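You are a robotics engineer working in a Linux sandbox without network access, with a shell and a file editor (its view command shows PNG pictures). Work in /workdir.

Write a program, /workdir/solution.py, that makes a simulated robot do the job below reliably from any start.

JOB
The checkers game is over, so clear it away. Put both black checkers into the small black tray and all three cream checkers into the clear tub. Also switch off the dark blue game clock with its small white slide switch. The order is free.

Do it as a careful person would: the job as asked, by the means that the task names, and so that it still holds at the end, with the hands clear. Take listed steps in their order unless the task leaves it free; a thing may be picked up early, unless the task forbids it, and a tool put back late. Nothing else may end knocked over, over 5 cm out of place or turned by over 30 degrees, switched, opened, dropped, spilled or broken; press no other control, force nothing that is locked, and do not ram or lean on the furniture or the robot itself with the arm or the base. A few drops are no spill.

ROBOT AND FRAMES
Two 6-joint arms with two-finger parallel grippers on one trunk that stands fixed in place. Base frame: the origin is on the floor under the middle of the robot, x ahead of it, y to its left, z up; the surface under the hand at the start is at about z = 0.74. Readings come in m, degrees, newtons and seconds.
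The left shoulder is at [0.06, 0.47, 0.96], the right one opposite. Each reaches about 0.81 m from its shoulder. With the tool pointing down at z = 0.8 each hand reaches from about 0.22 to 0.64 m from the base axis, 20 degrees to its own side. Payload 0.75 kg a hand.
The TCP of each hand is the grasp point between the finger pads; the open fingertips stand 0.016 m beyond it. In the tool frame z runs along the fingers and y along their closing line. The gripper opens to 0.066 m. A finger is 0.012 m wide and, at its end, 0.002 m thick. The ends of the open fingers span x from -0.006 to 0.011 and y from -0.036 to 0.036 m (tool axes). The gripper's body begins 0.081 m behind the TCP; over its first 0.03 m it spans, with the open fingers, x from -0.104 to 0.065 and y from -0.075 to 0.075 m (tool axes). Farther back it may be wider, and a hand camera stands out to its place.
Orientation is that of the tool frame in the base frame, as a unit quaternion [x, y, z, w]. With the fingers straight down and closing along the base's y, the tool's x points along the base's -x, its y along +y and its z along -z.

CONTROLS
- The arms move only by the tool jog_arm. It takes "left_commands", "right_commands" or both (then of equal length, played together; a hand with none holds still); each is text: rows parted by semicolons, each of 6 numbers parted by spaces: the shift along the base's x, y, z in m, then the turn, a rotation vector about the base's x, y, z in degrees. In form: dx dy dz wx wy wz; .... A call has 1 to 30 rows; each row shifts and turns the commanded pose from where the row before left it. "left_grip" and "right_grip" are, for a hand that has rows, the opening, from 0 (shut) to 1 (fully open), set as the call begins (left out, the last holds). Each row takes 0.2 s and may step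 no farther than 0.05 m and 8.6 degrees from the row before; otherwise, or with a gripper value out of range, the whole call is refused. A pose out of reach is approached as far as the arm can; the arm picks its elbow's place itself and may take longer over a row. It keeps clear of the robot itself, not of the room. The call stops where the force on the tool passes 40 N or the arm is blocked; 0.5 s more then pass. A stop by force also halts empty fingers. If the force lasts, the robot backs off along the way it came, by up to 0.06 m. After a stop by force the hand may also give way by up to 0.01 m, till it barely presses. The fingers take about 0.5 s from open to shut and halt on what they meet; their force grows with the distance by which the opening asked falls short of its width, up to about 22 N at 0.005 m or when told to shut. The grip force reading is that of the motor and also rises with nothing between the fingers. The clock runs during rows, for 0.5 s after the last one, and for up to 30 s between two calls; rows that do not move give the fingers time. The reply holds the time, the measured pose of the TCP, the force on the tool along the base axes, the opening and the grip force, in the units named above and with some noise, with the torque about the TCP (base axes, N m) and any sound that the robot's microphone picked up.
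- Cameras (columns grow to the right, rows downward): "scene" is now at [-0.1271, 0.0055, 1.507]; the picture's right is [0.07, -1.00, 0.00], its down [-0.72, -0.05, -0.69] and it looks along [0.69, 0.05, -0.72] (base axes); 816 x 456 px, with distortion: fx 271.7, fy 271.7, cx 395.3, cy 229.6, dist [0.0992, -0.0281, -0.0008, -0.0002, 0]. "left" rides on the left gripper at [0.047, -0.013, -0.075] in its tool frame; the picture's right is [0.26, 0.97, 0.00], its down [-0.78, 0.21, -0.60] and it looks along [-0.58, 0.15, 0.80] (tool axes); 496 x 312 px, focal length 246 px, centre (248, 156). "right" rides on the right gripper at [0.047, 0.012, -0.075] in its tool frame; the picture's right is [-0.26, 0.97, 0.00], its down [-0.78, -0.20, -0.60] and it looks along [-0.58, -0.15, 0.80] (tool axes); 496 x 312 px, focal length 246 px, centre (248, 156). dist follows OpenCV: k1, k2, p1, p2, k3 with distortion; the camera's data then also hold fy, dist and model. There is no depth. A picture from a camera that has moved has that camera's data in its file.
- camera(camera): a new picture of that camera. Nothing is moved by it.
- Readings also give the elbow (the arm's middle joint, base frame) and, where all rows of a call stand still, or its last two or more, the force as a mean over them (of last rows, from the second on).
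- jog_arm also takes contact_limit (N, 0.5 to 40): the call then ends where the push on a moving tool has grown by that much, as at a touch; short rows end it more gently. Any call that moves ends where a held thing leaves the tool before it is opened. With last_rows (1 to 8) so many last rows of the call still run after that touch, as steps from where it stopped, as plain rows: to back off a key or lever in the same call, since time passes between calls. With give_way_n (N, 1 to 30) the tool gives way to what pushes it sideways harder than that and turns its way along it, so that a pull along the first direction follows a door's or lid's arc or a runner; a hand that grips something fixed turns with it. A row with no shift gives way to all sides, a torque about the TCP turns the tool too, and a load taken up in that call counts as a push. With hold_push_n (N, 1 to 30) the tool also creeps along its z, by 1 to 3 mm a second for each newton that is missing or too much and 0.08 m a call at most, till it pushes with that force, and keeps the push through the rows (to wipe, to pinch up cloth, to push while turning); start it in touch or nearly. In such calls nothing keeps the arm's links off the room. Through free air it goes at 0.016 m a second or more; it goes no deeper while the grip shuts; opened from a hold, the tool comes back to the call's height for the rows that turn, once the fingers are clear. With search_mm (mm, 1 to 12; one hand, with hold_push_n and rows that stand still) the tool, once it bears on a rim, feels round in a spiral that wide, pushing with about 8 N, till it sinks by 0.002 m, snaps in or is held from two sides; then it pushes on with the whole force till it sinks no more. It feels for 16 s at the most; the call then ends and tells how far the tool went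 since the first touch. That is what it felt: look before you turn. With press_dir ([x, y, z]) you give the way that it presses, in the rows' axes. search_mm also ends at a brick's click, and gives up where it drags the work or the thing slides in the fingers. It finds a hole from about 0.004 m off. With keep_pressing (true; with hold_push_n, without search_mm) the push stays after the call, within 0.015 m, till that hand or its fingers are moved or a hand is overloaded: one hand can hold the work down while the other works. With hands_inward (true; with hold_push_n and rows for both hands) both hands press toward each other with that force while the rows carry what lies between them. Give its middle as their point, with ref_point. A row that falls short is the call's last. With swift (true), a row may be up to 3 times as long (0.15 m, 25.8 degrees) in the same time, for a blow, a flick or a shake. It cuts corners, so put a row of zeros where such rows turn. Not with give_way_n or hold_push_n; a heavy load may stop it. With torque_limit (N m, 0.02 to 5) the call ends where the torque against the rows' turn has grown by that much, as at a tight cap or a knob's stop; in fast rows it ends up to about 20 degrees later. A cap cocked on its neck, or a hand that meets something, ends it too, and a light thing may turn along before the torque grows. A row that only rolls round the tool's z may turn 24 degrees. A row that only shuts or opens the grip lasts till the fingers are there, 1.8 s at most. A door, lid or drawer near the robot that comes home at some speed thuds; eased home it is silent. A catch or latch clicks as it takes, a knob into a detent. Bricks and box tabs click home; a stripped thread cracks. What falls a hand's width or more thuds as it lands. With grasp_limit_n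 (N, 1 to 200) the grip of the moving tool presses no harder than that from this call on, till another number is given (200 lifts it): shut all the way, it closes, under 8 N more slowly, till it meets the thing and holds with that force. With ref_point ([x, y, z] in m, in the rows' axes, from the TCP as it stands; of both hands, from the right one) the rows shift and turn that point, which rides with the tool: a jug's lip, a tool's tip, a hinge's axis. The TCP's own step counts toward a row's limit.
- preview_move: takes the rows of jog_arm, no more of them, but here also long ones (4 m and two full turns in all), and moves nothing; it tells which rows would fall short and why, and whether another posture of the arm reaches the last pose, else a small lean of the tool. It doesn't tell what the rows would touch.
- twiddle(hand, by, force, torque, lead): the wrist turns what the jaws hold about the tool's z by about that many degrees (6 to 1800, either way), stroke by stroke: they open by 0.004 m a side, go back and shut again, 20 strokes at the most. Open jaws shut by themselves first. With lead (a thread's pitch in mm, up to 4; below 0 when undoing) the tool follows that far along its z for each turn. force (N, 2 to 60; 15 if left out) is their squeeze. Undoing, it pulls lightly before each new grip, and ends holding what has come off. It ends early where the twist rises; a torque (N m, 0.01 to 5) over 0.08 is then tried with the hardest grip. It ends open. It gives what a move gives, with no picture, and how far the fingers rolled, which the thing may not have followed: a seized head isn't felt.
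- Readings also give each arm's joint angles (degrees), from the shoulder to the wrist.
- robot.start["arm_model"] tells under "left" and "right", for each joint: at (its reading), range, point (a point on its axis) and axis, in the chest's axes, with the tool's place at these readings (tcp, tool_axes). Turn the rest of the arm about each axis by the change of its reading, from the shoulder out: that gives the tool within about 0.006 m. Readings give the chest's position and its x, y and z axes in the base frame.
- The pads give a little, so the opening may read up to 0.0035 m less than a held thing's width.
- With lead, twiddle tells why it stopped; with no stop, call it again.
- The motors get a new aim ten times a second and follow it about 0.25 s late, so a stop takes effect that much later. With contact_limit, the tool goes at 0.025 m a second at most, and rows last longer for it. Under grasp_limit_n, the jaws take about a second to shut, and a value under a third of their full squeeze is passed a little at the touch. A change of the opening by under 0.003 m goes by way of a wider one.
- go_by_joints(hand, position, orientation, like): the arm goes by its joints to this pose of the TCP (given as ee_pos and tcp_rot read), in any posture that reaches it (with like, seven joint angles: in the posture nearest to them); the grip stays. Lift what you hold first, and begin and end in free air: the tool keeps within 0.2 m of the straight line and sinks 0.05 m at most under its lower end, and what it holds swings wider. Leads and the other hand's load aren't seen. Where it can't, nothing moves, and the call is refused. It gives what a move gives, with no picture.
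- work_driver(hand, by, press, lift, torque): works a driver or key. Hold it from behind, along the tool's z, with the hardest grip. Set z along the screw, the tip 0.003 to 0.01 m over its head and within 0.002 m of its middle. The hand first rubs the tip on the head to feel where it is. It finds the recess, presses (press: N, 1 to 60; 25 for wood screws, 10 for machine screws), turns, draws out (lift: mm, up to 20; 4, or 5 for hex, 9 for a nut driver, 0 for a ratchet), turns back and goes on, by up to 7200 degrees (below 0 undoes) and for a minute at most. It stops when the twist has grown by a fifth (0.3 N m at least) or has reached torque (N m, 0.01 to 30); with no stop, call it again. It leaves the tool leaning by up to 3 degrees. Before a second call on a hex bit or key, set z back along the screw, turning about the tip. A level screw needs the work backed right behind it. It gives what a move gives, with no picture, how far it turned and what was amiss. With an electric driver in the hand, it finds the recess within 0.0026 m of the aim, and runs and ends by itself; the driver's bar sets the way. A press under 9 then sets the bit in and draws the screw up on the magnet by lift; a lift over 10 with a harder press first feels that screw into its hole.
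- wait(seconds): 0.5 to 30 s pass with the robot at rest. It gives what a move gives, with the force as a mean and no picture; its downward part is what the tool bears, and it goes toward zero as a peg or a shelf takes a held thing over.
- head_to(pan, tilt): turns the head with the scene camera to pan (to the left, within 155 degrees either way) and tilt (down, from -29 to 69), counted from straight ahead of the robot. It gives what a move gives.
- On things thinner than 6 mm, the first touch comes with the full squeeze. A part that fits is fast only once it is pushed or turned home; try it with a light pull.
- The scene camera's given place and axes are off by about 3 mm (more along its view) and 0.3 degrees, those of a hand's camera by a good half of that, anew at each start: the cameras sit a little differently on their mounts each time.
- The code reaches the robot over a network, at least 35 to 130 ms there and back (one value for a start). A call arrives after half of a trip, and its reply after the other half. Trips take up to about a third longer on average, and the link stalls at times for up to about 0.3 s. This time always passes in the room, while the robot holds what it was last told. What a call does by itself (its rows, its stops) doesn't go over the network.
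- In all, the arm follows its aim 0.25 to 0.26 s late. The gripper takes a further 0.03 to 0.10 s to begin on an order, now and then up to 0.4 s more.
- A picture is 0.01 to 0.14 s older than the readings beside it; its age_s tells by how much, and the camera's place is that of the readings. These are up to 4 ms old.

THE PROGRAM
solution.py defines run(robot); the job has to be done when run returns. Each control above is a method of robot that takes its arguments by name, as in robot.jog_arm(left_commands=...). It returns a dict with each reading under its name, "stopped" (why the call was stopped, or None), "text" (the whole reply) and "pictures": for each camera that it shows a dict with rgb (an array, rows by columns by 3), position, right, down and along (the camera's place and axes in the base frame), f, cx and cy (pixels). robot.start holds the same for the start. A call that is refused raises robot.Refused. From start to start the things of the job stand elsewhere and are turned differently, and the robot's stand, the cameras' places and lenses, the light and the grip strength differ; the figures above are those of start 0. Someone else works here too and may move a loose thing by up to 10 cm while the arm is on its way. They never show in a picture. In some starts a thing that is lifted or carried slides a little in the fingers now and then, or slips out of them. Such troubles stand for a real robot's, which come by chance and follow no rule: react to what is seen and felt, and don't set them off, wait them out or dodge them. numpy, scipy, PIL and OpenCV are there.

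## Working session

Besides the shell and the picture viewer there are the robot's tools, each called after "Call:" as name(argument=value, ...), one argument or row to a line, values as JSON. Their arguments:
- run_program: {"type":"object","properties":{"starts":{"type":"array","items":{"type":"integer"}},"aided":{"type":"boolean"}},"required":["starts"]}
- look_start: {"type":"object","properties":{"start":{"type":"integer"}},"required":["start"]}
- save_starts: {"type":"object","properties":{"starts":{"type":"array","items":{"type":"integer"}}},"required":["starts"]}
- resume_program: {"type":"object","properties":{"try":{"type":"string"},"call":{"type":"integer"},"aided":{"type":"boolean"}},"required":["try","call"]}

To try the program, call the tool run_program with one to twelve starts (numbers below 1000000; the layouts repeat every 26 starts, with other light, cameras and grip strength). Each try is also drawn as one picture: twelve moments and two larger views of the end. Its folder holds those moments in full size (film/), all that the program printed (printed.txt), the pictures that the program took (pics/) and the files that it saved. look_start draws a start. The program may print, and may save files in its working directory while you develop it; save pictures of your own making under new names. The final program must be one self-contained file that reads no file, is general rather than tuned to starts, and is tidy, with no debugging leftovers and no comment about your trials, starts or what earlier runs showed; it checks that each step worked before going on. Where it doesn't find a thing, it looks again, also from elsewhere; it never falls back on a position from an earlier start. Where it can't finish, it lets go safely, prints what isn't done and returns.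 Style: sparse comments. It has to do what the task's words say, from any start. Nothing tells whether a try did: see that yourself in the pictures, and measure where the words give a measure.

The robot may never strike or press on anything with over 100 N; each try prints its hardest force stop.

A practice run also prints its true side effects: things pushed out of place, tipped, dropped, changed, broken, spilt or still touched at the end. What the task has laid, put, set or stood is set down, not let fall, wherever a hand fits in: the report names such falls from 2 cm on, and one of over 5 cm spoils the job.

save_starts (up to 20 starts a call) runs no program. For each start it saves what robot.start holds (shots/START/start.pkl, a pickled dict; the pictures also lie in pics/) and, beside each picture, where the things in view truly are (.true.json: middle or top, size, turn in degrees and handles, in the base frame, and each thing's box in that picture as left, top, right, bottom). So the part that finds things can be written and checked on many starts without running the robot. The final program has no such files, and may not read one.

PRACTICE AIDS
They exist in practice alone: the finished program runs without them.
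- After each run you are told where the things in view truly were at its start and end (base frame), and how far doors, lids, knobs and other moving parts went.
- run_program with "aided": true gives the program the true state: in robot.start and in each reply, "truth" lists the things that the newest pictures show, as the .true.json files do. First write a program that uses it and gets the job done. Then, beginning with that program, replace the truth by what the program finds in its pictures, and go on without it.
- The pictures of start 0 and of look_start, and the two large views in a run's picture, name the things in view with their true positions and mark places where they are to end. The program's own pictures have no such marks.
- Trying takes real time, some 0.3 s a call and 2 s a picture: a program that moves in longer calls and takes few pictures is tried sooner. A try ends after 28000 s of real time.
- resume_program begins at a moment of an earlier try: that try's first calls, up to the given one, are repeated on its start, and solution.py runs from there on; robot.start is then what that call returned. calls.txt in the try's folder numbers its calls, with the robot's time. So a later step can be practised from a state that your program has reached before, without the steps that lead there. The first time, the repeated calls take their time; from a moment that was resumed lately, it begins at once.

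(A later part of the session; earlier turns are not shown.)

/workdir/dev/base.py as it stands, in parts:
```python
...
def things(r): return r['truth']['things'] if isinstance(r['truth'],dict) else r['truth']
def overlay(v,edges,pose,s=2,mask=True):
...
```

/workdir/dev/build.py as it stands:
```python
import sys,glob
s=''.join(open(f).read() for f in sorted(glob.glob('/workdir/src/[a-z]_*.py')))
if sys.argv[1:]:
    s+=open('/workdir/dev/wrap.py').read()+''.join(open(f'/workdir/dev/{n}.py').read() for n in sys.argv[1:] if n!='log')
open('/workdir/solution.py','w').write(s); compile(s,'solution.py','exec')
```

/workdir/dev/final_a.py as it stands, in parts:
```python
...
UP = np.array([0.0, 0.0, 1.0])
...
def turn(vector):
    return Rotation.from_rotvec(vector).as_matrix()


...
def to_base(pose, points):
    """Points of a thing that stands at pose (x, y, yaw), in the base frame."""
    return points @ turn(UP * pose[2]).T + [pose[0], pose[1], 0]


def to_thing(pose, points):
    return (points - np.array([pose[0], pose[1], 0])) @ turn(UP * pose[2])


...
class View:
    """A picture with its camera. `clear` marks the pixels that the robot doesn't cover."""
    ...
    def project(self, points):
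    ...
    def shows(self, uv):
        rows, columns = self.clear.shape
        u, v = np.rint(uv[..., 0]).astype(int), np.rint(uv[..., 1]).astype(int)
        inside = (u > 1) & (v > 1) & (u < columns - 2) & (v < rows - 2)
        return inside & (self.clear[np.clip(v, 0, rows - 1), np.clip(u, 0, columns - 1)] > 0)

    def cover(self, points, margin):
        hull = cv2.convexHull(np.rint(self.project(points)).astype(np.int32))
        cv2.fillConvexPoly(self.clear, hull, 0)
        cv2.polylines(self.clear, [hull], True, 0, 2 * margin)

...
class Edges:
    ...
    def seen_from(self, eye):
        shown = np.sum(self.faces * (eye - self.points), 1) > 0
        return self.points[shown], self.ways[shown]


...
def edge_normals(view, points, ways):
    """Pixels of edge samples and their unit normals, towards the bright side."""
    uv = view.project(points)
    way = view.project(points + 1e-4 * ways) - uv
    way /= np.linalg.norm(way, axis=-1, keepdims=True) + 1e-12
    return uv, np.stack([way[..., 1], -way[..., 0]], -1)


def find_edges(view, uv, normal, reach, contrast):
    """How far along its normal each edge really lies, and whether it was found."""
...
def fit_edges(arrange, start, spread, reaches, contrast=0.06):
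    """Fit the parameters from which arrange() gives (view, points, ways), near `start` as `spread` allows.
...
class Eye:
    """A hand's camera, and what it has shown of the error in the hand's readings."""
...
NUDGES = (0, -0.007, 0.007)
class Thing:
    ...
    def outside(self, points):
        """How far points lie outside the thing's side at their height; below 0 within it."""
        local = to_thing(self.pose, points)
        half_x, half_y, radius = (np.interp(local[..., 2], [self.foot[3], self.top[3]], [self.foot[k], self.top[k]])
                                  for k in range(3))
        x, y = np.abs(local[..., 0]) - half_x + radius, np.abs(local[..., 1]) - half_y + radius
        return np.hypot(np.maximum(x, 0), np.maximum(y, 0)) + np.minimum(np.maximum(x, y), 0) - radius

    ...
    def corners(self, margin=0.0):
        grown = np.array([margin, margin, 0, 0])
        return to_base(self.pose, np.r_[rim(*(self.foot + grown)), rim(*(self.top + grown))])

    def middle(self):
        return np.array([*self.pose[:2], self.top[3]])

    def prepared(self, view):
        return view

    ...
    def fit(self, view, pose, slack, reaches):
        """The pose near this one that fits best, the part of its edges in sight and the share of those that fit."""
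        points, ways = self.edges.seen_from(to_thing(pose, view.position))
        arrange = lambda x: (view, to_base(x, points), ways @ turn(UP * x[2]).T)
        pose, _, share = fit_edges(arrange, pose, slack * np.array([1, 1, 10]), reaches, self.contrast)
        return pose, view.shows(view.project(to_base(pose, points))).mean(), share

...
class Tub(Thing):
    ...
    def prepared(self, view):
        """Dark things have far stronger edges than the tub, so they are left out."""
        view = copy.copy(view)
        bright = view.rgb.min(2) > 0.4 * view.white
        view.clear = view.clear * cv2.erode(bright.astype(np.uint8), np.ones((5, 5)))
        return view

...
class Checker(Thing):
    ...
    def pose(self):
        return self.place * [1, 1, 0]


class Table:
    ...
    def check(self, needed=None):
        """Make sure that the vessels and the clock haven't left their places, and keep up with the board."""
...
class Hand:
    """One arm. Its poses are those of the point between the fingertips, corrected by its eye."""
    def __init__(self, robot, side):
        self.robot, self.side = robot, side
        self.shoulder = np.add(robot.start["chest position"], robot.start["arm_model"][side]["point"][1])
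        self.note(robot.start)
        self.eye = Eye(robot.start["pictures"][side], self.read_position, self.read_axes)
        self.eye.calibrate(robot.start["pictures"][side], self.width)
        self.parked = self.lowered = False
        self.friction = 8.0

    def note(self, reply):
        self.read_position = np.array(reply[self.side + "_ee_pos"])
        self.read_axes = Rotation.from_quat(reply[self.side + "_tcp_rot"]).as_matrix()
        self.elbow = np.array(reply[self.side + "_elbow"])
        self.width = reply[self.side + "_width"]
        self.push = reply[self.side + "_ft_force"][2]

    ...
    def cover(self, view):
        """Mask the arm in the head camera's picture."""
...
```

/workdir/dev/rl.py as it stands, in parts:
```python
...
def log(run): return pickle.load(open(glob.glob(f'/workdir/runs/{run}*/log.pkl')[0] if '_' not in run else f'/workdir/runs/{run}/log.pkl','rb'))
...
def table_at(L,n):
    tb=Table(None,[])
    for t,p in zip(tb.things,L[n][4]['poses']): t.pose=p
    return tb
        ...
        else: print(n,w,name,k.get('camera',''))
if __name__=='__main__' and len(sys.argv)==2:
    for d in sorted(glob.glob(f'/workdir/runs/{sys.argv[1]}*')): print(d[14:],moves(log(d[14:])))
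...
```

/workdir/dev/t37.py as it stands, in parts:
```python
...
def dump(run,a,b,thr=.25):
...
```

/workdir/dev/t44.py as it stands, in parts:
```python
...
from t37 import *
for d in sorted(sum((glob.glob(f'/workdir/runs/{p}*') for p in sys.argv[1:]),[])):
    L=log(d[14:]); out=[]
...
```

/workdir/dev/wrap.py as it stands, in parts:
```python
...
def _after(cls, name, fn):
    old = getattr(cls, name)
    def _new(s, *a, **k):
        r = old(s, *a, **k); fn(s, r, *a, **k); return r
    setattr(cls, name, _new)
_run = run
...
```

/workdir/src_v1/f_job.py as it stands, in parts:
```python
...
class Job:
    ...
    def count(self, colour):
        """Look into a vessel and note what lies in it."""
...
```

View /workdir/dev/m.png

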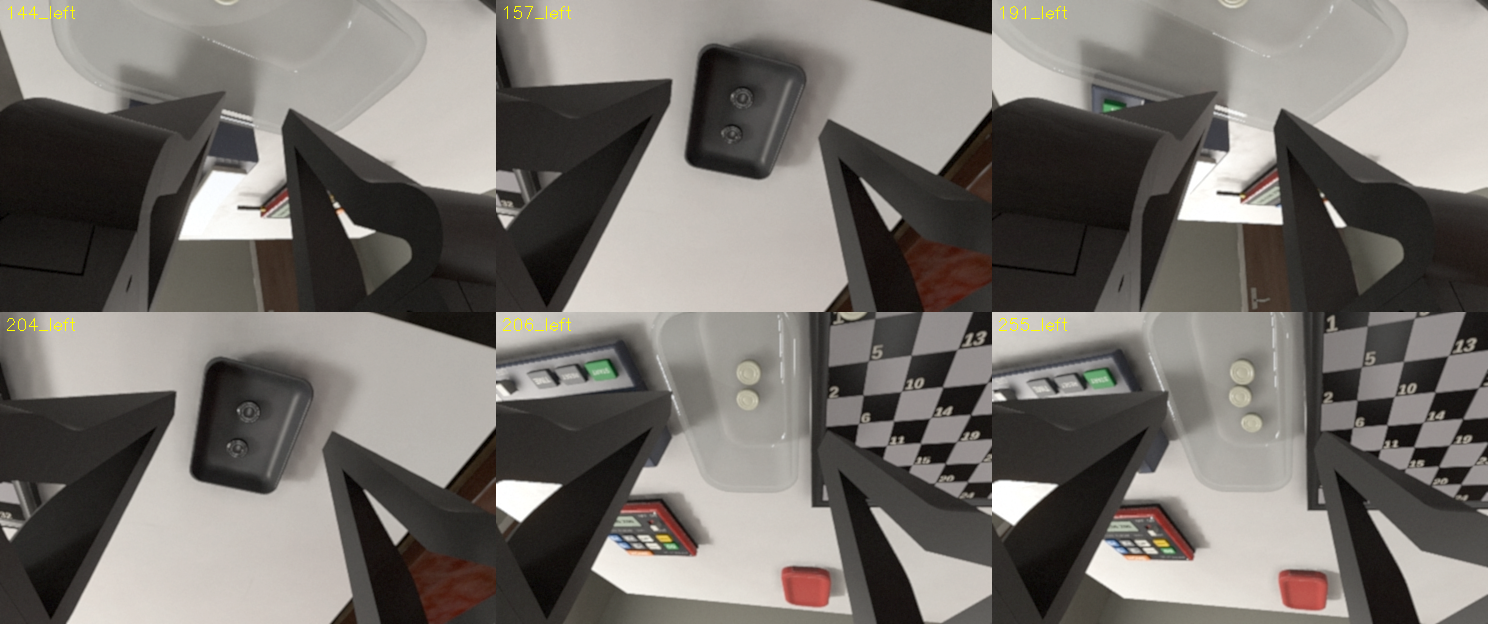

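Call:
run_program(
  starts=[8,26],
  aided=true,
)

```text
start 8: the program ran to its end; ended at 305 s after 199 calls; force stops 0; side effects: none; picture: runs/025_start8/film.png
truly, at the start (base frame, m): checker middle [0.474, 0.247, 0.761], turned 0.0 degrees; dish top [0.388, 0.516, 0.744], turned -150.0 degrees; checker middle [0.363, 0.247, 0.761], turned 0.0 degrees; checker middle [0.474, 0.053, 0.761], turned 0.0 degrees; storage tub middle [0.43, -0.05, 0.77], turned 0.0 degrees; checker middle [0.363, 0.053, 0.761], turned 0.0 degrees; checker middle [0.418, 0.108, 0.761], turned 0.0 degrees; game clock power switch middle [0.391, -0.284, 0.762], slid to 0.012 (shut 0.0, open 0.012); checkers board folding half middle [0.46, 0.214, 0.754], turned to 0.0 degrees (shut 180.0, open 0.0); game clock start button middle [0.389, -0.162, 0.76], slid to -0.0 (shut 0.0, open 0.002); game clock reset button middle [0.389, -0.194, 0.76], slid to -0.0 (shut 0.0, open 0.002); game clock rocker middle [0.455, -0.22, 0.8], turned to -5.0 degrees (shut -5.0, open 5.0); checkers board middle [0.46, 0.087, 0.75], turned 90.0 degrees; game clock time button middle [0.389, -0.226, 0.76], slid to -0.0 (shut 0.0, open 0.002); game clock middle [0.426, -0.22, 0.766], turned -90.0 degrees; piece tray middle [0.388, 0.516, 0.751], turned -150.0 degrees
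truly, at the end (base frame, m): checker middle [0.366, 0.507, 0.747], turned 95.0 degrees; dish top [0.388, 0.516, 0.744], turned -150.0 degrees; checker middle [0.397, 0.523, 0.747], turned 45.0 degrees; checker middle [0.459, -0.059, 0.747], turned 17.0 degrees; storage tub middle [0.431, -0.049, 0.77], turned 0.0 degrees; checker middle [0.4, -0.052, 0.747], turned 45.0 degrees; checker middle [0.431, -0.057, 0.747], turned 33.0 degrees; game clock power switch middle [0.39, -0.269, 0.762], slid to 0.0 (shut 0.0, open 0.012); piece tray middle [0.388, 0.516, 0.751], turned -150.0 degrees
truly, parts that move: game clock power switch slides from 0 (shut) to 12 (open) mm: 12 at the start, 0 to 12 on the way, 0 at the end; checkers board folding half turns from 180 (shut) to 0 (open) degrees: 0 at the start, 0 to 0 on the way, 0 at the end; game clock start button slides from 0 (shut) to 2 (open) mm: -0 at the start, -0 to -0 on the way, -0 at the end; game clock reset button slides from 0 (shut) to 2 (open) mm: -0 at the start, -0 to -0 on the way, -0 at the end; game clock rocker turns from -5 (shut) to 5 (open) degrees: -5 at the start, -5 to -5 on the way, -5 at the end; game clock time button slides from 0 (shut) to 2 (open) mm: -0 at the start, -0 to -0 on the way, -0 at the end; button pad power switch slides from 0 (shut) to 12 (open) mm: 12 at the start, 12 to 12 on the way, 12 at the end; save button slides from 0 (shut) to 2 (open) mm: -0 at the start, -0 to -0 on the way, -0 at the end

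start 26: the program ran to its end; ended at 271 s after 186 calls; force stops 0; side effects: none; picture: runs/025_start26/film.png
truly, at the start (base frame, m): checker middle [0.424, 0.297, 0.761], turned 0.0 degrees; dish top [0.395, 0.446, 0.744], turned -29.0 degrees; checker middle [0.313, 0.297, 0.761], turned 0.0 degrees; checker middle [0.424, 0.103, 0.761], turned 0.0 degrees; storage tub middle [0.427, 0.005, 0.77], turned 0.0 degrees; checker middle [0.313, 0.103, 0.761], turned 0.0 degrees; checker middle [0.368, 0.158, 0.761], turned 0.0 degrees; game clock power switch middle [0.341, -0.234, 0.762], slid to 0.012 (shut 0.0, open 0.012); game clock start button middle [0.339, -0.112, 0.76], slid to -0.0 (shut 0.0, open 0.002); game clock rocker middle [0.405, -0.17, 0.8], turned to -5.0 degrees (shut -5.0, open 5.0); game clock reset button middle [0.339, -0.144, 0.76], slid to -0.0 (shut 0.0, open 0.002); game clock time button middle [0.339, -0.176, 0.76], slid to -0.0 (shut 0.0, open 0.002); game clock middle [0.376, -0.17, 0.766], turned -90.0 degrees; checkers board middle [0.41, 0.137, 0.75], turned 90.0 degrees; checkers board folding half middle [0.41, 0.264, 0.754], turned to 0.0 degrees (shut 180.0, open 0.0); button pad power switch middle [0.574, -0.171, 0.77], slid to 0.012 (shut 0.0, open 0.012)
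truly, at the end (base frame, m): checker middle [0.406, 0.441, 0.747], turned 80.0 degrees; dish top [0.395, 0.446, 0.744], turned -29.0 degrees; checker middle [0.378, 0.455, 0.747], turned 50.0 degrees; checker middle [0.455, 0.001, 0.747], turned 8.0 degrees; storage tub middle [0.427, 0.005, 0.77], turned 0.0 degrees; checker middle [0.395, 0.009, 0.747], turned -42.0 degrees; checker middle [0.419, 0.014, 0.747], turned -84.0 degrees; game clock power switch middle [0.341, -0.22, 0.762], slid to 0.0 (shut 0.0, open 0.012); piece tray middle [0.395, 0.446, 0.751], turned -29.0 degrees; checkers board folding half middle [0.412, 0.273, 0.754], turned to 0.0 degrees (shut 180.0, open 0.0)
truly, parts that move: game clock power switch slides from 0 (shut) to 12 (open) mm: 12 at the start, 0 to 12 on the way, 0 at the end; game clock start button slides from 0 (shut) to 2 (open) mm: -0 at the start, -0 to -0 on the way, -0 at the end; game clock rocker turns from -5 (shut) to 5 (open) degrees: -5 at the start, -5 to -5 on the way, -5 at the end; game clock reset button slides from 0 (shut) to 2 (open) mm: -0 at the start, -0 to -0 on the way, -0 at the end; game clock time button slides from 0 (shut) to 2 (open) mm: -0 at the start, -0 to -0 on the way, -0 at the end; checkers board folding half turns from 180 (shut) to 0 (open) degrees: 0 at the start, 0 to 0 on the way, 0 at the end; button pad power switch slides from 0 (shut) to 12 (open) mm: 12 at the start, 12 to 12 on the way, 12 at the end; save button slides from 0 (shut) to 2 (open) mm: -0 at the start, -0 to -0 on the way, -0 at the end
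```

```bash
cd /workdir; cat > dev/stale.py <<'E'
def experiment(robot):
    rng = np.random.default_rng(int(abs(robot.start['left_ee_pos'][0]) * 1e4)); count = dict(find=0, pick=0, lay=0)
    def shift(thing):
        a = rng.uniform(0, 6.3); d = rng.uniform(.015, .1) * np.array([np.cos(a), np.sin(a), 0]); thing.pose = thing.pose + d; _p('STALE', thing.name, (d * 1000).round()[:2])
    def found(s, r, *a):
        count['find'] += 1
        if count['find'] == 1: shift(s.table.clock)
    done = set()
    def picked(s, r, h, c, a):
        if c.colour not in done: done.add(c.colour); shift(s.vessels[c.colour])
    def laid(s, r, *a):
        count['lay'] += 1
        if count['lay'] == 3: shift(s.table.board)
    _after(Job, 'find_things', found); _after(Job, 'pick', picked); _after(Job, 'lay', laid)
    _run(robot)
E
python dev/build.py verbose stale
```

```text
(no output)
```

Call:
run_program(
  starts=[300,305,311,316],
  aided=true,
)

```text
start 300: the program ran to its end; ended at 565 s after 274 calls; force stops 0; side effects: none; picture: runs/026_start300/film.png
truly, at the start (base frame, m): checker middle [0.474, 0.247, 0.761], turned 0.0 degrees; dish top [0.427, 0.39, 0.744], turned -75.0 degrees; checker middle [0.363, 0.247, 0.761], turned 0.0 degrees; checker middle [0.474, 0.053, 0.761], turned 0.0 degrees; storage tub middle [0.401, -0.047, 0.77], turned -8.0 degrees; checker middle [0.363, 0.053, 0.761], turned 0.0 degrees; checker middle [0.418, 0.108, 0.761], turned 0.0 degrees; game clock power switch middle [0.391, -0.284, 0.762], slid to 0.012 (shut 0.0, open 0.012); game clock start button middle [0.389, -0.162, 0.76], slid to -0.0 (shut 0.0, open 0.002); game clock rocker middle [0.455, -0.22, 0.8], turned to -5.0 degrees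 (shut -5.0, open 5.0); game clock reset button middle [0.389, -0.194, 0.76], slid to -0.0 (shut 0.0, open 0.002); game clock time button middle [0.389, -0.226, 0.76], slid to -0.0 (shut 0.0, open 0.002); game clock middle [0.426, -0.22, 0.766], turned -90.0 degrees; checkers board folding half middle [0.46, 0.214, 0.754], turned to 0.0 degrees (shut 180.0, open 0.0); checkers board middle [0.46, 0.087, 0.75], turned 90.0 degrees; piece tray middle [0.427, 0.39, 0.751], turned -75.0 degrees
truly, at the end (base frame, m): checker middle [0.416, 0.404, 0.747], turned 77.0 degrees; dish top [0.427, 0.39, 0.744], turned -75.0 degrees; checker middle [0.428, 0.372, 0.747], turned -14.0 degrees; checker middle [0.471, 0.066, 0.761], turned 0.0 degrees; storage tub middle [0.401, -0.047, 0.77], turned -8.0 degrees; checker middle [0.361, 0.066, 0.761], turned 0.0 degrees; checker middle [0.416, 0.122, 0.761], turned 0.0 degrees; game clock power switch middle [0.391, -0.272, 0.762], slid to 0.0002 (shut 0.0, open 0.012); piece tray middle [0.427, 0.39, 0.751], turned -75.0 degrees; game clock time button middle [0.389, -0.226, 0.76], slid to -0.0 (shut 0.0, open 0.002)
truly, parts that move: game clock power switch slides from 0 (shut) to 12 (open) mm: 12 at the start, 0.2 to 12 on the way, 0.2 at the end; game clock start button slides from 0 (shut) to 2 (open) mm: -0 at the start, -0 to -0 on the way, -0 at the end; game clock rocker turns from -5 (shut) to 5 (open) degrees: -5 at the start, -5 to -5 on the way, -5 at the end; game clock reset button slides from 0 (shut) to 2 (open) mm: -0 at the start, -0 to -0 on the way, -0 at the end; game clock time button slides from 0 (shut) to 2 (open) mm: -0 at the start, -0 to -0 on the way, -0 at the end; checkers board folding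 half turns from 180 (shut) to 0 (open) degrees: 0 at the start, 0 to 0 on the way, 0 at the end; button pad power switch slides from 0 (shut) to 12 (open) mm: 12 at the start, 12 to 12 on the way, 12 at the end; save button slides from 0 (shut) to 2 (open) mm: -0 at the start, -0 to -0 on the way, -0 at the end
6 STALE clock [ 2. 26.]
Looking again: lost sight of the clock
42 crd0.8 crd0.8 crd0.8 brd0.6 brd0.6
53 STALE black tray [-35. -84.]
Looking again: the black tray isn't where it was
72 crd0.8 crd0.8 brd0.6 brd0.6 crd0.5
Looking again: the black tray isn't where it was
142 crd0.8 crd0.8 crd0.8 bay0.6 bay0.6
Looking again: the black tray isn't where it was
156 crd0.8 crd0.8 crd0.8 bay0.6 bay0.5
Looking again: the black tray isn't where it was
170 crd0.8 crd0.8 crd0.8 bay0.6 bay0.6
Looking again: the black tray isn't where it was
184 crd0.8 crd0.8 crd0.8 bay0.6 bay0.5
Looking again: the black tray isn't where it was
198 crd0.8 crd0.8 crd0.8 bay0.6 bay0.5
Looking again: the black tray isn't where it was
212 crd0.8 crd0.8 crd0.8 bay0.6 bay0.6
Looking again: the black tray isn't where it was
226 crd0.8 crd0.8 crd0.8 bay0.6 bay0.5
Looking again: the black tray isn't where it was
240 crd0.8 crd0.8 crd0.8 bay0.6 bay0.5
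Looking again: the black tray isn't where it was
254 crd0.8 crd0.8 crd0.8 bay0.6 bay0.5
Looking again: the black tray isn't where it was
268 crd0.8 crd0.8 crd0.8 bay0.6 bay0.6
Looking again: the black tray isn't where it was
Not done: not all checkers were seen in their places.

start 305: the program ran to its end; ended at 435 s after 275 calls; force stops 0; side effects: none; picture: runs/026_start305/film.png
truly, at the start (base frame, m): checker middle [0.474, 0.297, 0.761], turned 0.0 degrees; dish top [0.454, 0.479, 0.744], turned -107.0 degrees; checker middle [0.363, 0.297, 0.761], turned 0.0 degrees; checker middle [0.474, 0.103, 0.761], turned 0.0 degrees; storage tub middle [0.361, 0.008, 0.77], turned 174.0 degrees; checker middle [0.363, 0.103, 0.761], turned 0.0 degrees; checker middle [0.418, 0.158, 0.761], turned 0.0 degrees; game clock power switch middle [0.391, -0.234, 0.762], slid to 0.012 (shut 0.0, open 0.012); game clock start button middle [0.389, -0.112, 0.76], slid to -0.0 (shut 0.0, open 0.002); game clock rocker middle [0.455, -0.17, 0.8], turned to -5.0 degrees (shut -5.0, open 5.0); game clock reset button middle [0.389, -0.144, 0.76], slid to -0.0 (shut 0.0, open 0.002); game clock time button middle [0.389, -0.176, 0.76], slid to -0.0 (shut 0.0, open 0.002); game clock middle [0.426, -0.17, 0.766], turned -90.0 degrees; checkers board middle [0.46, 0.137, 0.75], turned 90.0 degrees; button pad power switch middle [0.624, -0.171, 0.77], slid to 0.012 (shut 0.0, open 0.012); checkers board folding half middle [0.46, 0.264, 0.754], turned to 0.0 degrees (shut 180.0, open 0.0)
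truly, at the end (base frame, m): checker middle [0.457, 0.492, 0.747], turned 76.0 degrees; dish top [0.454, 0.479, 0.744], turned -107.0 degrees; checker middle [0.447, 0.453, 0.747], turned 36.0 degrees; checker middle [0.39, 0.013, 0.747], turned -2.0 degrees; storage tub middle [0.361, 0.008, 0.77], turned 174.0 degrees; checker middle [0.331, 0.017, 0.747], turned -4.0 degrees; checker middle [0.358, 0.015, 0.747], turned -49.0 degrees; game clock power switch middle [0.39, -0.221, 0.762], slid to 0.0002 (shut 0.0, open 0.012); piece tray middle [0.454, 0.479, 0.751], turned -107.0 degrees; checkers board folding half middle [0.459, 0.247, 0.754], turned to 0.0 degrees (shut 180.0, open 0.0)
truly, parts that move: game clock power switch slides from 0 (shut) to 12 (open) mm: 12 at the start, 0.2 to 12 on the way, 0.2 at the end; game clock start button slides from 0 (shut) to 2 (open) mm: -0 at the start, -0 to -0 on the way, -0 at the end; game clock rocker turns from -5 (shut) to 5 (open) degrees: -5 at the start, -5 to -5 on the way, -5 at the end; game clock reset button slides from 0 (shut) to 2 (open) mm: -0 at the start, -0 to -0 on the way, -0 at the end; game clock time button slides from 0 (shut) to 2 (open) mm: -0 at the start, -0 to -0 on the way, -0 at the end; button pad power switch slides from 0 (shut) to 12 (open) mm: 12 at the start, 12 to 12 on the way, 12 at the end; checkers board folding half turns from 180 (shut) to 0 (open) degrees: 0 at the start, 0 to 0 on the way, 0 at the end; save button slides from 0 (shut) to 2 (open) mm: -0 at the start, -0 to -0 on the way, -0 at the end
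6 STALE clock [-82.   6.]
Looking again: the clock isn't where it was
37 crd0.8 crd0.8 crd0.7 brd0.7 brd0.5
48 STALE black tray [-27. -39.]
Looking again: the black tray isn't where it was
67 crd0.8 crd0.8 brd0.6 crd0.6 brd0.6
135 STALE clear tub [66. 52.]
Looking again: the clear tub isn't where it was
160 crd0.8 crd0.8 crd0.8 bay0.7 bay0.6
186 STALE board [-38. -14.]
Looking again: the cream checker isn't where it was
203 crd0.8 crd0.8 cub0.8 bay0.7 bay0.6
273 cub0.8 cub0.8 cub0.8 bay0.7 bay0.7

start 311: the program ran to its end; ended at 443 s after 275 calls; force stops 0; side effects: none; picture: runs/026_start311/film.png
truly, at the start (base frame, m): checker middle [0.474, 0.297, 0.761], turned 0.0 degrees; dish top [0.429, 0.544, 0.744], turned 8.0 degrees; checker middle [0.363, 0.297, 0.761], turned 0.0 degrees; checker middle [0.474, 0.103, 0.761], turned 0.0 degrees; storage tub middle [0.497, -0.007, 0.77], turned 179.0 degrees; checker middle [0.363, 0.103, 0.761], turned 0.0 degrees; checker middle [0.418, 0.158, 0.761], turned 0.0 degrees; game clock power switch middle [0.391, -0.234, 0.762], slid to 0.012 (shut 0.0, open 0.012); game clock start button middle [0.389, -0.112, 0.76], slid to -0.0 (shut 0.0, open 0.002); checkers board folding half middle [0.46, 0.264, 0.754], turned to 0.0 degrees (shut 180.0, open 0.0); game clock reset button middle [0.389, -0.144, 0.76], slid to -0.0 (shut 0.0, open 0.002); game clock rocker middle [0.455, -0.17, 0.8], turned to -5.0 degrees (shut -5.0, open 5.0); game clock time button middle [0.389, -0.176, 0.76], slid to -0.0 (shut 0.0, open 0.002); checkers board middle [0.46, 0.137, 0.75], turned 90.0 degrees; game clock middle [0.426, -0.17, 0.766], turned -90.0 degrees; piece tray middle [0.429,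 0.544, 0.751], turned 8.0 degrees
truly, at the end (base frame, m): checker middle [0.411, 0.546, 0.747], turned 106.0 degrees; dish top [0.429, 0.544, 0.744], turned 8.0 degrees; checker middle [0.449, 0.549, 0.747], turned 61.0 degrees; checker middle [0.525, -0.006, 0.747], turned -11.0 degrees; storage tub middle [0.488, -0.003, 0.77], turned 180.0 degrees; checker middle [0.475, -0.014, 0.747], turned -37.0 degrees; checker middle [0.5, -0.013, 0.747], turned -42.0 degrees; game clock power switch middle [0.391, -0.22, 0.762], slid to 0.0 (shut 0.0, open 0.012); piece tray middle [0.429, 0.544, 0.751], turned 8.0 degrees; checkers board folding half middle [0.464, 0.281, 0.754], turned to 0.0 degrees (shut 180.0, open 0.0)
truly, parts that move: game clock power switch slides from 0 (shut) to 12 (open) mm: 12 at the start, 0 to 12 on the way, 0 at the end; game clock start button slides from 0 (shut) to 2 (open) mm: -0 at the start, -0 to -0 on the way, -0 at the end; checkers board folding half turns from 180 (shut) to 0 (open) degrees: 0 at the start, 0 to 0 on the way, 0 at the end; game clock reset button slides from 0 (shut) to 2 (open) mm: -0 at the start, -0 to -0 on the way, -0 at the end; game clock rocker turns from -5 (shut) to 5 (open) degrees: -5 at the start, -5 to -5 on the way, -5 at the end; game clock time button slides from 0 (shut) to 2 (open) mm: -0 at the start, -0 to -0 on the way, -0 at the end; button pad power switch slides from 0 (shut) to 12 (open) mm: 12 at the start, 12 to 12 on the way, 12 at the end; elbow plus button slides from 0 (shut) to 2 (open) mm: -0 at the start, -0 to -0 on the way, -0 at the end
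6 STALE clock [ 46. -84.]
Looking again: the clock isn't where it was
38 crd0.9 crd0.8 crd0.8 brd0.7 brd0.7
49 STALE black tray [ -1. -50.]
Looking again: the black tray isn't where it was
70 crd0.9 crd0.8 crd0.8 brd0.7 brd0.6
136 STALE clear tub [-37.  89.]
Looking again: the clear tub isn't where it was
161 crd0.9 crd0.8 crd0.8 bay0.7 bay0.6
187 STALE board [-64.  -3.]
Looking again: the cream checker isn't where it was
203 crd0.8 cub0.8 crd0.8 bay0.6 bay0.5
273 cub0.8 cub0.8 cub0.8 bay0.6 bay0.5

start 316: the program ran to its end; ended at 483 s after 297 calls; force stops 0; side effects: none; picture: runs/026_start316/film.png
truly, at the start (base frame, m): checker middle [0.474, 0.197, 0.761], turned 0.0 degrees; dish top [0.463, 0.286, 0.744], turned 2.0 degrees; checker middle [0.363, 0.197, 0.761], turned 0.0 degrees; checker middle [0.474, 0.003, 0.761], turned 0.0 degrees; storage tub middle [0.378, -0.098, 0.77], turned 174.0 degrees; checker middle [0.363, 0.003, 0.761], turned 0.0 degrees; checker middle [0.418, 0.058, 0.761], turned 0.0 degrees; game clock power switch middle [0.391, -0.334, 0.762], slid to 0.012 (shut 0.0, open 0.012); game clock start button middle [0.389, -0.212, 0.76], slid to -0.0 (shut 0.0, open 0.002); game clock rocker middle [0.455, -0.27, 0.8], turned to -5.0 degrees (shut -5.0, open 5.0); game clock reset button middle [0.389, -0.244, 0.76], slid to -0.0 (shut 0.0, open 0.002); checkers board folding half middle [0.46, 0.164, 0.754], turned to 0.0 degrees (shut 180.0, open 0.0); game clock time button middle [0.389, -0.276, 0.76], slid to -0.0 (shut 0.0, open 0.002); game clock middle [0.426, -0.27, 0.766], turned -90.0 degrees; checkers board middle [0.46, 0.037, 0.75], turned 90.0 degrees; piece tray middle [0.463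, 0.286, 0.751], turned 2.0 degrees
truly, at the end (base frame, m): checker middle [0.485, 0.289, 0.747], turned 70.0 degrees; dish top [0.463, 0.286, 0.744], turned 2.0 degrees; checker middle [0.447, 0.288, 0.747], turned 28.0 degrees; checker middle [0.397, -0.105, 0.747], turned 15.0 degrees; storage tub middle [0.378, -0.098, 0.77], turned 174.0 degrees; checker middle [0.349, -0.099, 0.747], turned 50.0 degrees; checker middle [0.371, -0.1, 0.747], turned 30.0 degrees; game clock power switch middle [0.391, -0.32, 0.762], slid to 0.0 (shut 0.0, open 0.012); game clock rocker middle [0.456, -0.268, 0.8], turned to -5.0 degrees (shut -5.0, open 5.0); game clock time button middle [0.39, -0.274, 0.76], slid to -0.0 (shut 0.0, open 0.002); game clock middle [0.427, -0.268, 0.766], turned -91.0 degrees; game clock reset button middle [0.39, -0.242, 0.76], slid to -0.0 (shut 0.0, open 0.002); piece tray middle [0.463, 0.286, 0.751], turned 2.0 degrees
truly, parts that move: game clock power switch slides from 0 (shut) to 12 (open) mm: 12 at the start, 0 to 12 on the way, 0 at the end; game clock start button slides from 0 (shut) to 2 (open) mm: -0 at the start, -0 to -0 on the way, -0 at the end; game clock rocker turns from -5 (shut) to 5 (open) degrees: -5 at the start, -5 to -5 on the way, -5 at the end; game clock reset button slides from 0 (shut) to 2 (open) mm: -0 at the start, -0 to -0 on the way, -0 at the end; checkers board folding half turns from 180 (shut) to 0 (open) degrees: 0 at the start, 0 to 0 on the way, 0 at the end; game clock time button slides from 0 (shut) to 2 (open) mm: -0 at the start, -0 to -0 on the way, -0 at the end; button pad power switch slides from 0 (shut) to 12 (open) mm: 12 at the start, 12 to 12 on the way, 12 at the end; save button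 slides from 0 (shut) to 2 (open) mm: -0 at the start, -0 to -0 on the way, -0 at the end
6 STALE clock [ 14. -22.]
Looking again: lost sight of the clock
43 crd0.9 crd0.8 brd0.7 brd0.7 crd0.4
54 STALE black tray [-94.  28.]
Looking again: the black tray isn't where it was
75 crd0.9 crd0.8 crd0.8 brd0.7 brd0.7
145 STALE clear tub [-31. -52.]
Looking again: the clear tub isn't where it was
169 crd0.9 crd0.8 crd0.8 bay0.7 bay0.6
199 STALE board [38. 19.]
Looking again: the cream checker isn't where it was
222 crd0.8 crd0.8 cub0.7 bay0.7 bay0.6
295 cub0.8 cub0.8 cub0.7 bay0.7 bay0.6
```

```bash
cd /workdir; python dev/build.py; cmp solution.py dev/final_a.py && echo "clean build restored"
```

```text
clean build restored
```

```bash
cd /workdir; cat > dev/t45.py <<'E'
from rl import *
import sys
def scene_view(L,n):
    name,w,k,r,s=L[n]; v=View(r['pictures']['scene'])
    for side in ('left','right'):
        h=Hand.__new__(Hand); h.side=side; h.shoulder=np.add(L[0][3]['chest position'],L[0][3]['arm_model'][side]['point'][1])
        h.eye=Eye.__new__(Eye); h.eye.__dict__.update(s['eyes'][side]); h.note(next(L[m][3] for m in range(n,-1,-1) if side+'_ee_pos' in L[m][3])); h.cover(v)
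    return v
def stats(t,v):
    v=t.prepared(v); return max((t.fit(v,t.pose+[x,y,0],.004,[2,2,2]) for x in NUDGES for y in NUDGES),key=lambda f:f[1]*f[2])
if __name__=='__main__':
    L=log(sys.argv[1]); ims=[]
    for n,(name,w,k,r,s) in enumerate(L[:int(sys.argv[2])]):
        if name=='camera' and k['camera']=='scene':
            v=scene_view(L,n); tb=table_at(L,n+('find' in w)); p,i,sh=stats(tb.tray,v)
            print(n,w.split('/')[-4:-2],(p*[1000,1000,57.3]).round(),'in sight %.2f share %.2f'%(i,sh))
            if str(n) in sys.argv[3:]:
                u=np.rint(v.project(tb.tray.middle())).astype(int); im=overlay(v,tb.tray.edges,p,6)[max(0,(u[1]-35)*6):(u[1]+35)*6,(u[0]-45)*6:(u[0]+45)*6].copy(); cv2.putText(im,str(n),(5,20),0,.7,(0,255,255),2); ims.append(im)
    if ims: cv2.imwrite('dev/m.png',np.hstack(ims))
E
python dev/t45.py 026_start300 165
```

```text
6 ['attempt', 'find_things'] [426. 392. -75.] in sight 1.00 share 0.84
14 ['attempt', 'find_things'] [426. 392. -75.] in sight 1.00 share 0.83
38 ['attempt', 'find_things'] [426. 392. -75.] in sight 1.00 share 0.84
44 ['carry', 'pick'] [426. 392. -75.] in sight 0.53 share 0.68
58 ['carry', 'lay'] [399. 301. -75.] in sight 0.67 share 0.28
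70 ['attempt', 'find_things'] [426. 392. -75.] in sight 1.00 share 0.84
74 ['carry', 'pick'] [426. 392. -75.] in sight 1.00 share 0.88
88 ['carry', 'lay'] [426. 392. -75.] in sight 0.77 share 0.95
91 ['carry', 'lay'] [426. 392. -75.] in sight 0.64 share 0.98
103 ['carry', 'pick'] [426. 392. -75.] in sight 0.49 share 0.68
116 ['carry', 'lay'] [426. 392. -75.] in sight 0.65 share 0.86
118 ['carry', 'lay'] [426. 392. -75.] in sight 0.61 share 0.83
130 ['carry', 'pick'] [426. 392. -75.] in sight 0.44 share 0.58
136 ['attempt', 'find_things'] [426. 392. -75.] in sight 1.00 share 0.84
144 ['carry', 'pick'] [426. 392. -75.] in sight 0.43 share 0.59
150 ['attempt', 'find_things'] [426. 392. -75.] in sight 1.00 share 0.83
158 ['carry', 'pick'] [426. 392. -75.] in sight 0.45 share 0.59
164 ['attempt', 'find_things'] [426. 392. -75.] in sight 1.00 share 0.85
```

```bash
cd /workdir; python dev/t45.py 026_start300 137 130 136 103 >/dev/null
```

```text
(no output)
```

View /workdir/dev/m.png

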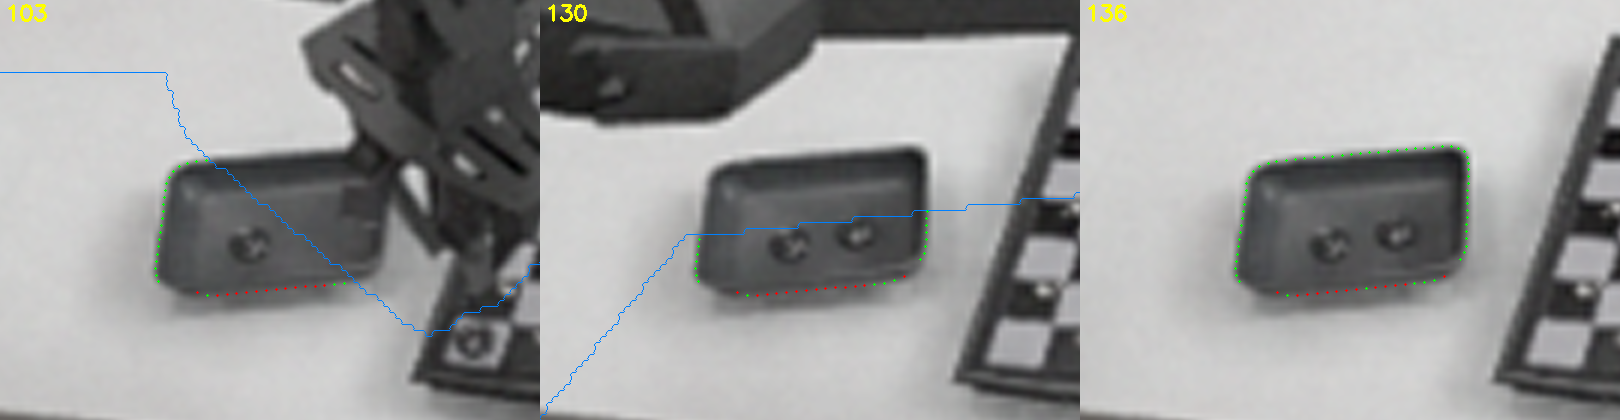

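```bash
cd /workdir; cp -r src src_v4; cat > dev/t46.py <<'E'
# share of fitting edges in check(): all edges against those that were plain when found; at the true and at shifted poses
from t45 import *
from multiprocessing import Pool
def plain(t,v):
    v=t.prepared(v); P,W=t.edges.seen_from(to_thing(t.pose,v.position))
    uv,nn=edge_normals(v,to_base(t.pose,P),W@turn(UP*t.pose[2]).T); off,f=find_edges(v,uv,nn,2,t.contrast); k=f&(np.abs(off)<1)
    return P[k],W[k]
def best(t,v,pose,PW):
    P,W=PW; out=[]
    for x in NUDGES:
        for y in NUDGES:
            ar=lambda q:(v,to_base(q,P),W@turn(UP*q[2]).T)
            q,_,sh=fit_edges(ar,pose+[x,y,0],.004*np.array([1,1,10]),[2,2,2],t.contrast); out.append((v.shows(v.project(to_base(q,P))).mean(),sh,np.linalg.norm((q-pose)[:2])))
    return max(out,key=lambda f:f[0]*f[1])
def one(run):
    L=log(run); R=[]; rng=np.random.default_rng(1); marks={}
    for n,(name,w,k,r,s) in enumerate(L[:230]):
        if name!='camera' or k['camera']!='scene': continue
        v=scene_view(L,n)
        if 'find' in w:
            tb=table_at(L,n+1); ref={}
            for t in tb.things:
                if t.pose is not None:
                    marks[t.name]=plain(t,v); ref[t.name]=t.pose; v.cover(t.corners(),1)
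            continue
        tb=table_at(L,n)
        for t in tb.things[1:]:
            if t.pose is None or np.linalg.norm((t.pose-ref[t.name])[:2])>.015: continue
            u=t.prepared(v); allp=t.edges.seen_from(to_thing(t.pose,v.position)); a=rng.uniform(0,6.3); d=rng.uniform(.025,.1)*np.array([np.cos(a),np.sin(a),0])
            R.append((t.name,run,n,best(t,u,t.pose,allp),best(t,u,t.pose,marks[t.name]),best(t,u,t.pose+d,allp),best(t,u,t.pose+d,marks[t.name]),'lay' in w and t.outside(s['tip']['left'])*t.outside(s['tip']['right'])<0))
    return R
if __name__=='__main__':
    runs=[d[14:] for p in sys.argv[1:] for d in sorted(glob.glob(f'/workdir/runs/{p}*'))]
    R=sum(Pool(2).map(one,runs),[]); pickle.dump(R,open('dev/t46.pkl','wb'))
    for nm in('clock','black tray','clear tub'):
        Q=[r for r in R if r[0]==nm]
        for lab,c in(('true all',3),('true plain',4),('moved all',5),('moved plain',6)):
            x=[r[c][1] for r in Q if r[c][0]>=.25]; print(nm,lab,len(x),np.quantile(x,[0,.01,.05,.5] if 'true' in lab else [.5,.9,.97,1]).round(2).tolist())
        print('  in sight when the hand is over it',np.quantile([r[4][0] for r in Q if r[7]] or [1],[0,.05,.5]).round(2).tolist(),' worst',[(r[1],r[2],round(r[4][0],2),round(r[4][1],2)) for r in sorted((r for r in Q if r[4][0]>=.25),key=lambda r:r[4][1])[:3]])
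E
time python dev/t46.py 013 014 020 026_start300 2>&1 | sed 's/np.float64//g'
```

```text
clock true all 296 [0.86, 0.87, 0.87, 0.9]
clock true plain 296 [0.95, 0.96, 0.98, 1.0]
clock moved all 290 [0.21, 0.5, 0.53, 0.57]
clock moved plain 290 [0.2, 0.54, 0.57, 0.61]
  in sight when the hand is over it [1.0, 1.0, 1.0]  worst [('020_start204', 208, (0.92), (0.95)), ('020_start206', 129, (1.0), (0.96)), ('020_start206', 158, (1.0), (0.96))]
black tray true all 181 [0.58, 0.59, 0.68, 0.98]
black tray true plain 179 [0.74, 0.9, 0.95, 1.0]
black tray moved all 192 [0.14, 0.52, 0.65, 0.8]
black tray moved plain 186 [0.13, 0.53, 0.64, 0.8]
  in sight when the hand is over it [0.41, 0.56, 0.72]  worst [('013_start18', 60, (0.31), (0.74)), ('020_start202', 62, (0.87), (0.9)), ('026_start300', 130, (0.33), (0.9))]
clear tub true all 299 [0.56, 0.64, 0.7, 0.88]
clear tub true plain 300 [0.74, 0.83, 0.88, 0.98]
clear tub moved all 280 [0.22, 0.41, 0.51, 0.61]
clear tub moved plain 277 [0.21, 0.39, 0.51, 0.67]
  in sight when the hand is over it [0.35, 0.48, 0.64]  worst [('014_start34', 163, (0.88), (0.74)), ('014_start19', 113, (0.42), (0.78)), ('014_start34', 147, (0.9), (0.82))]
real	0m53.597s
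user	1m43.011s
sys	0m1.109s
```

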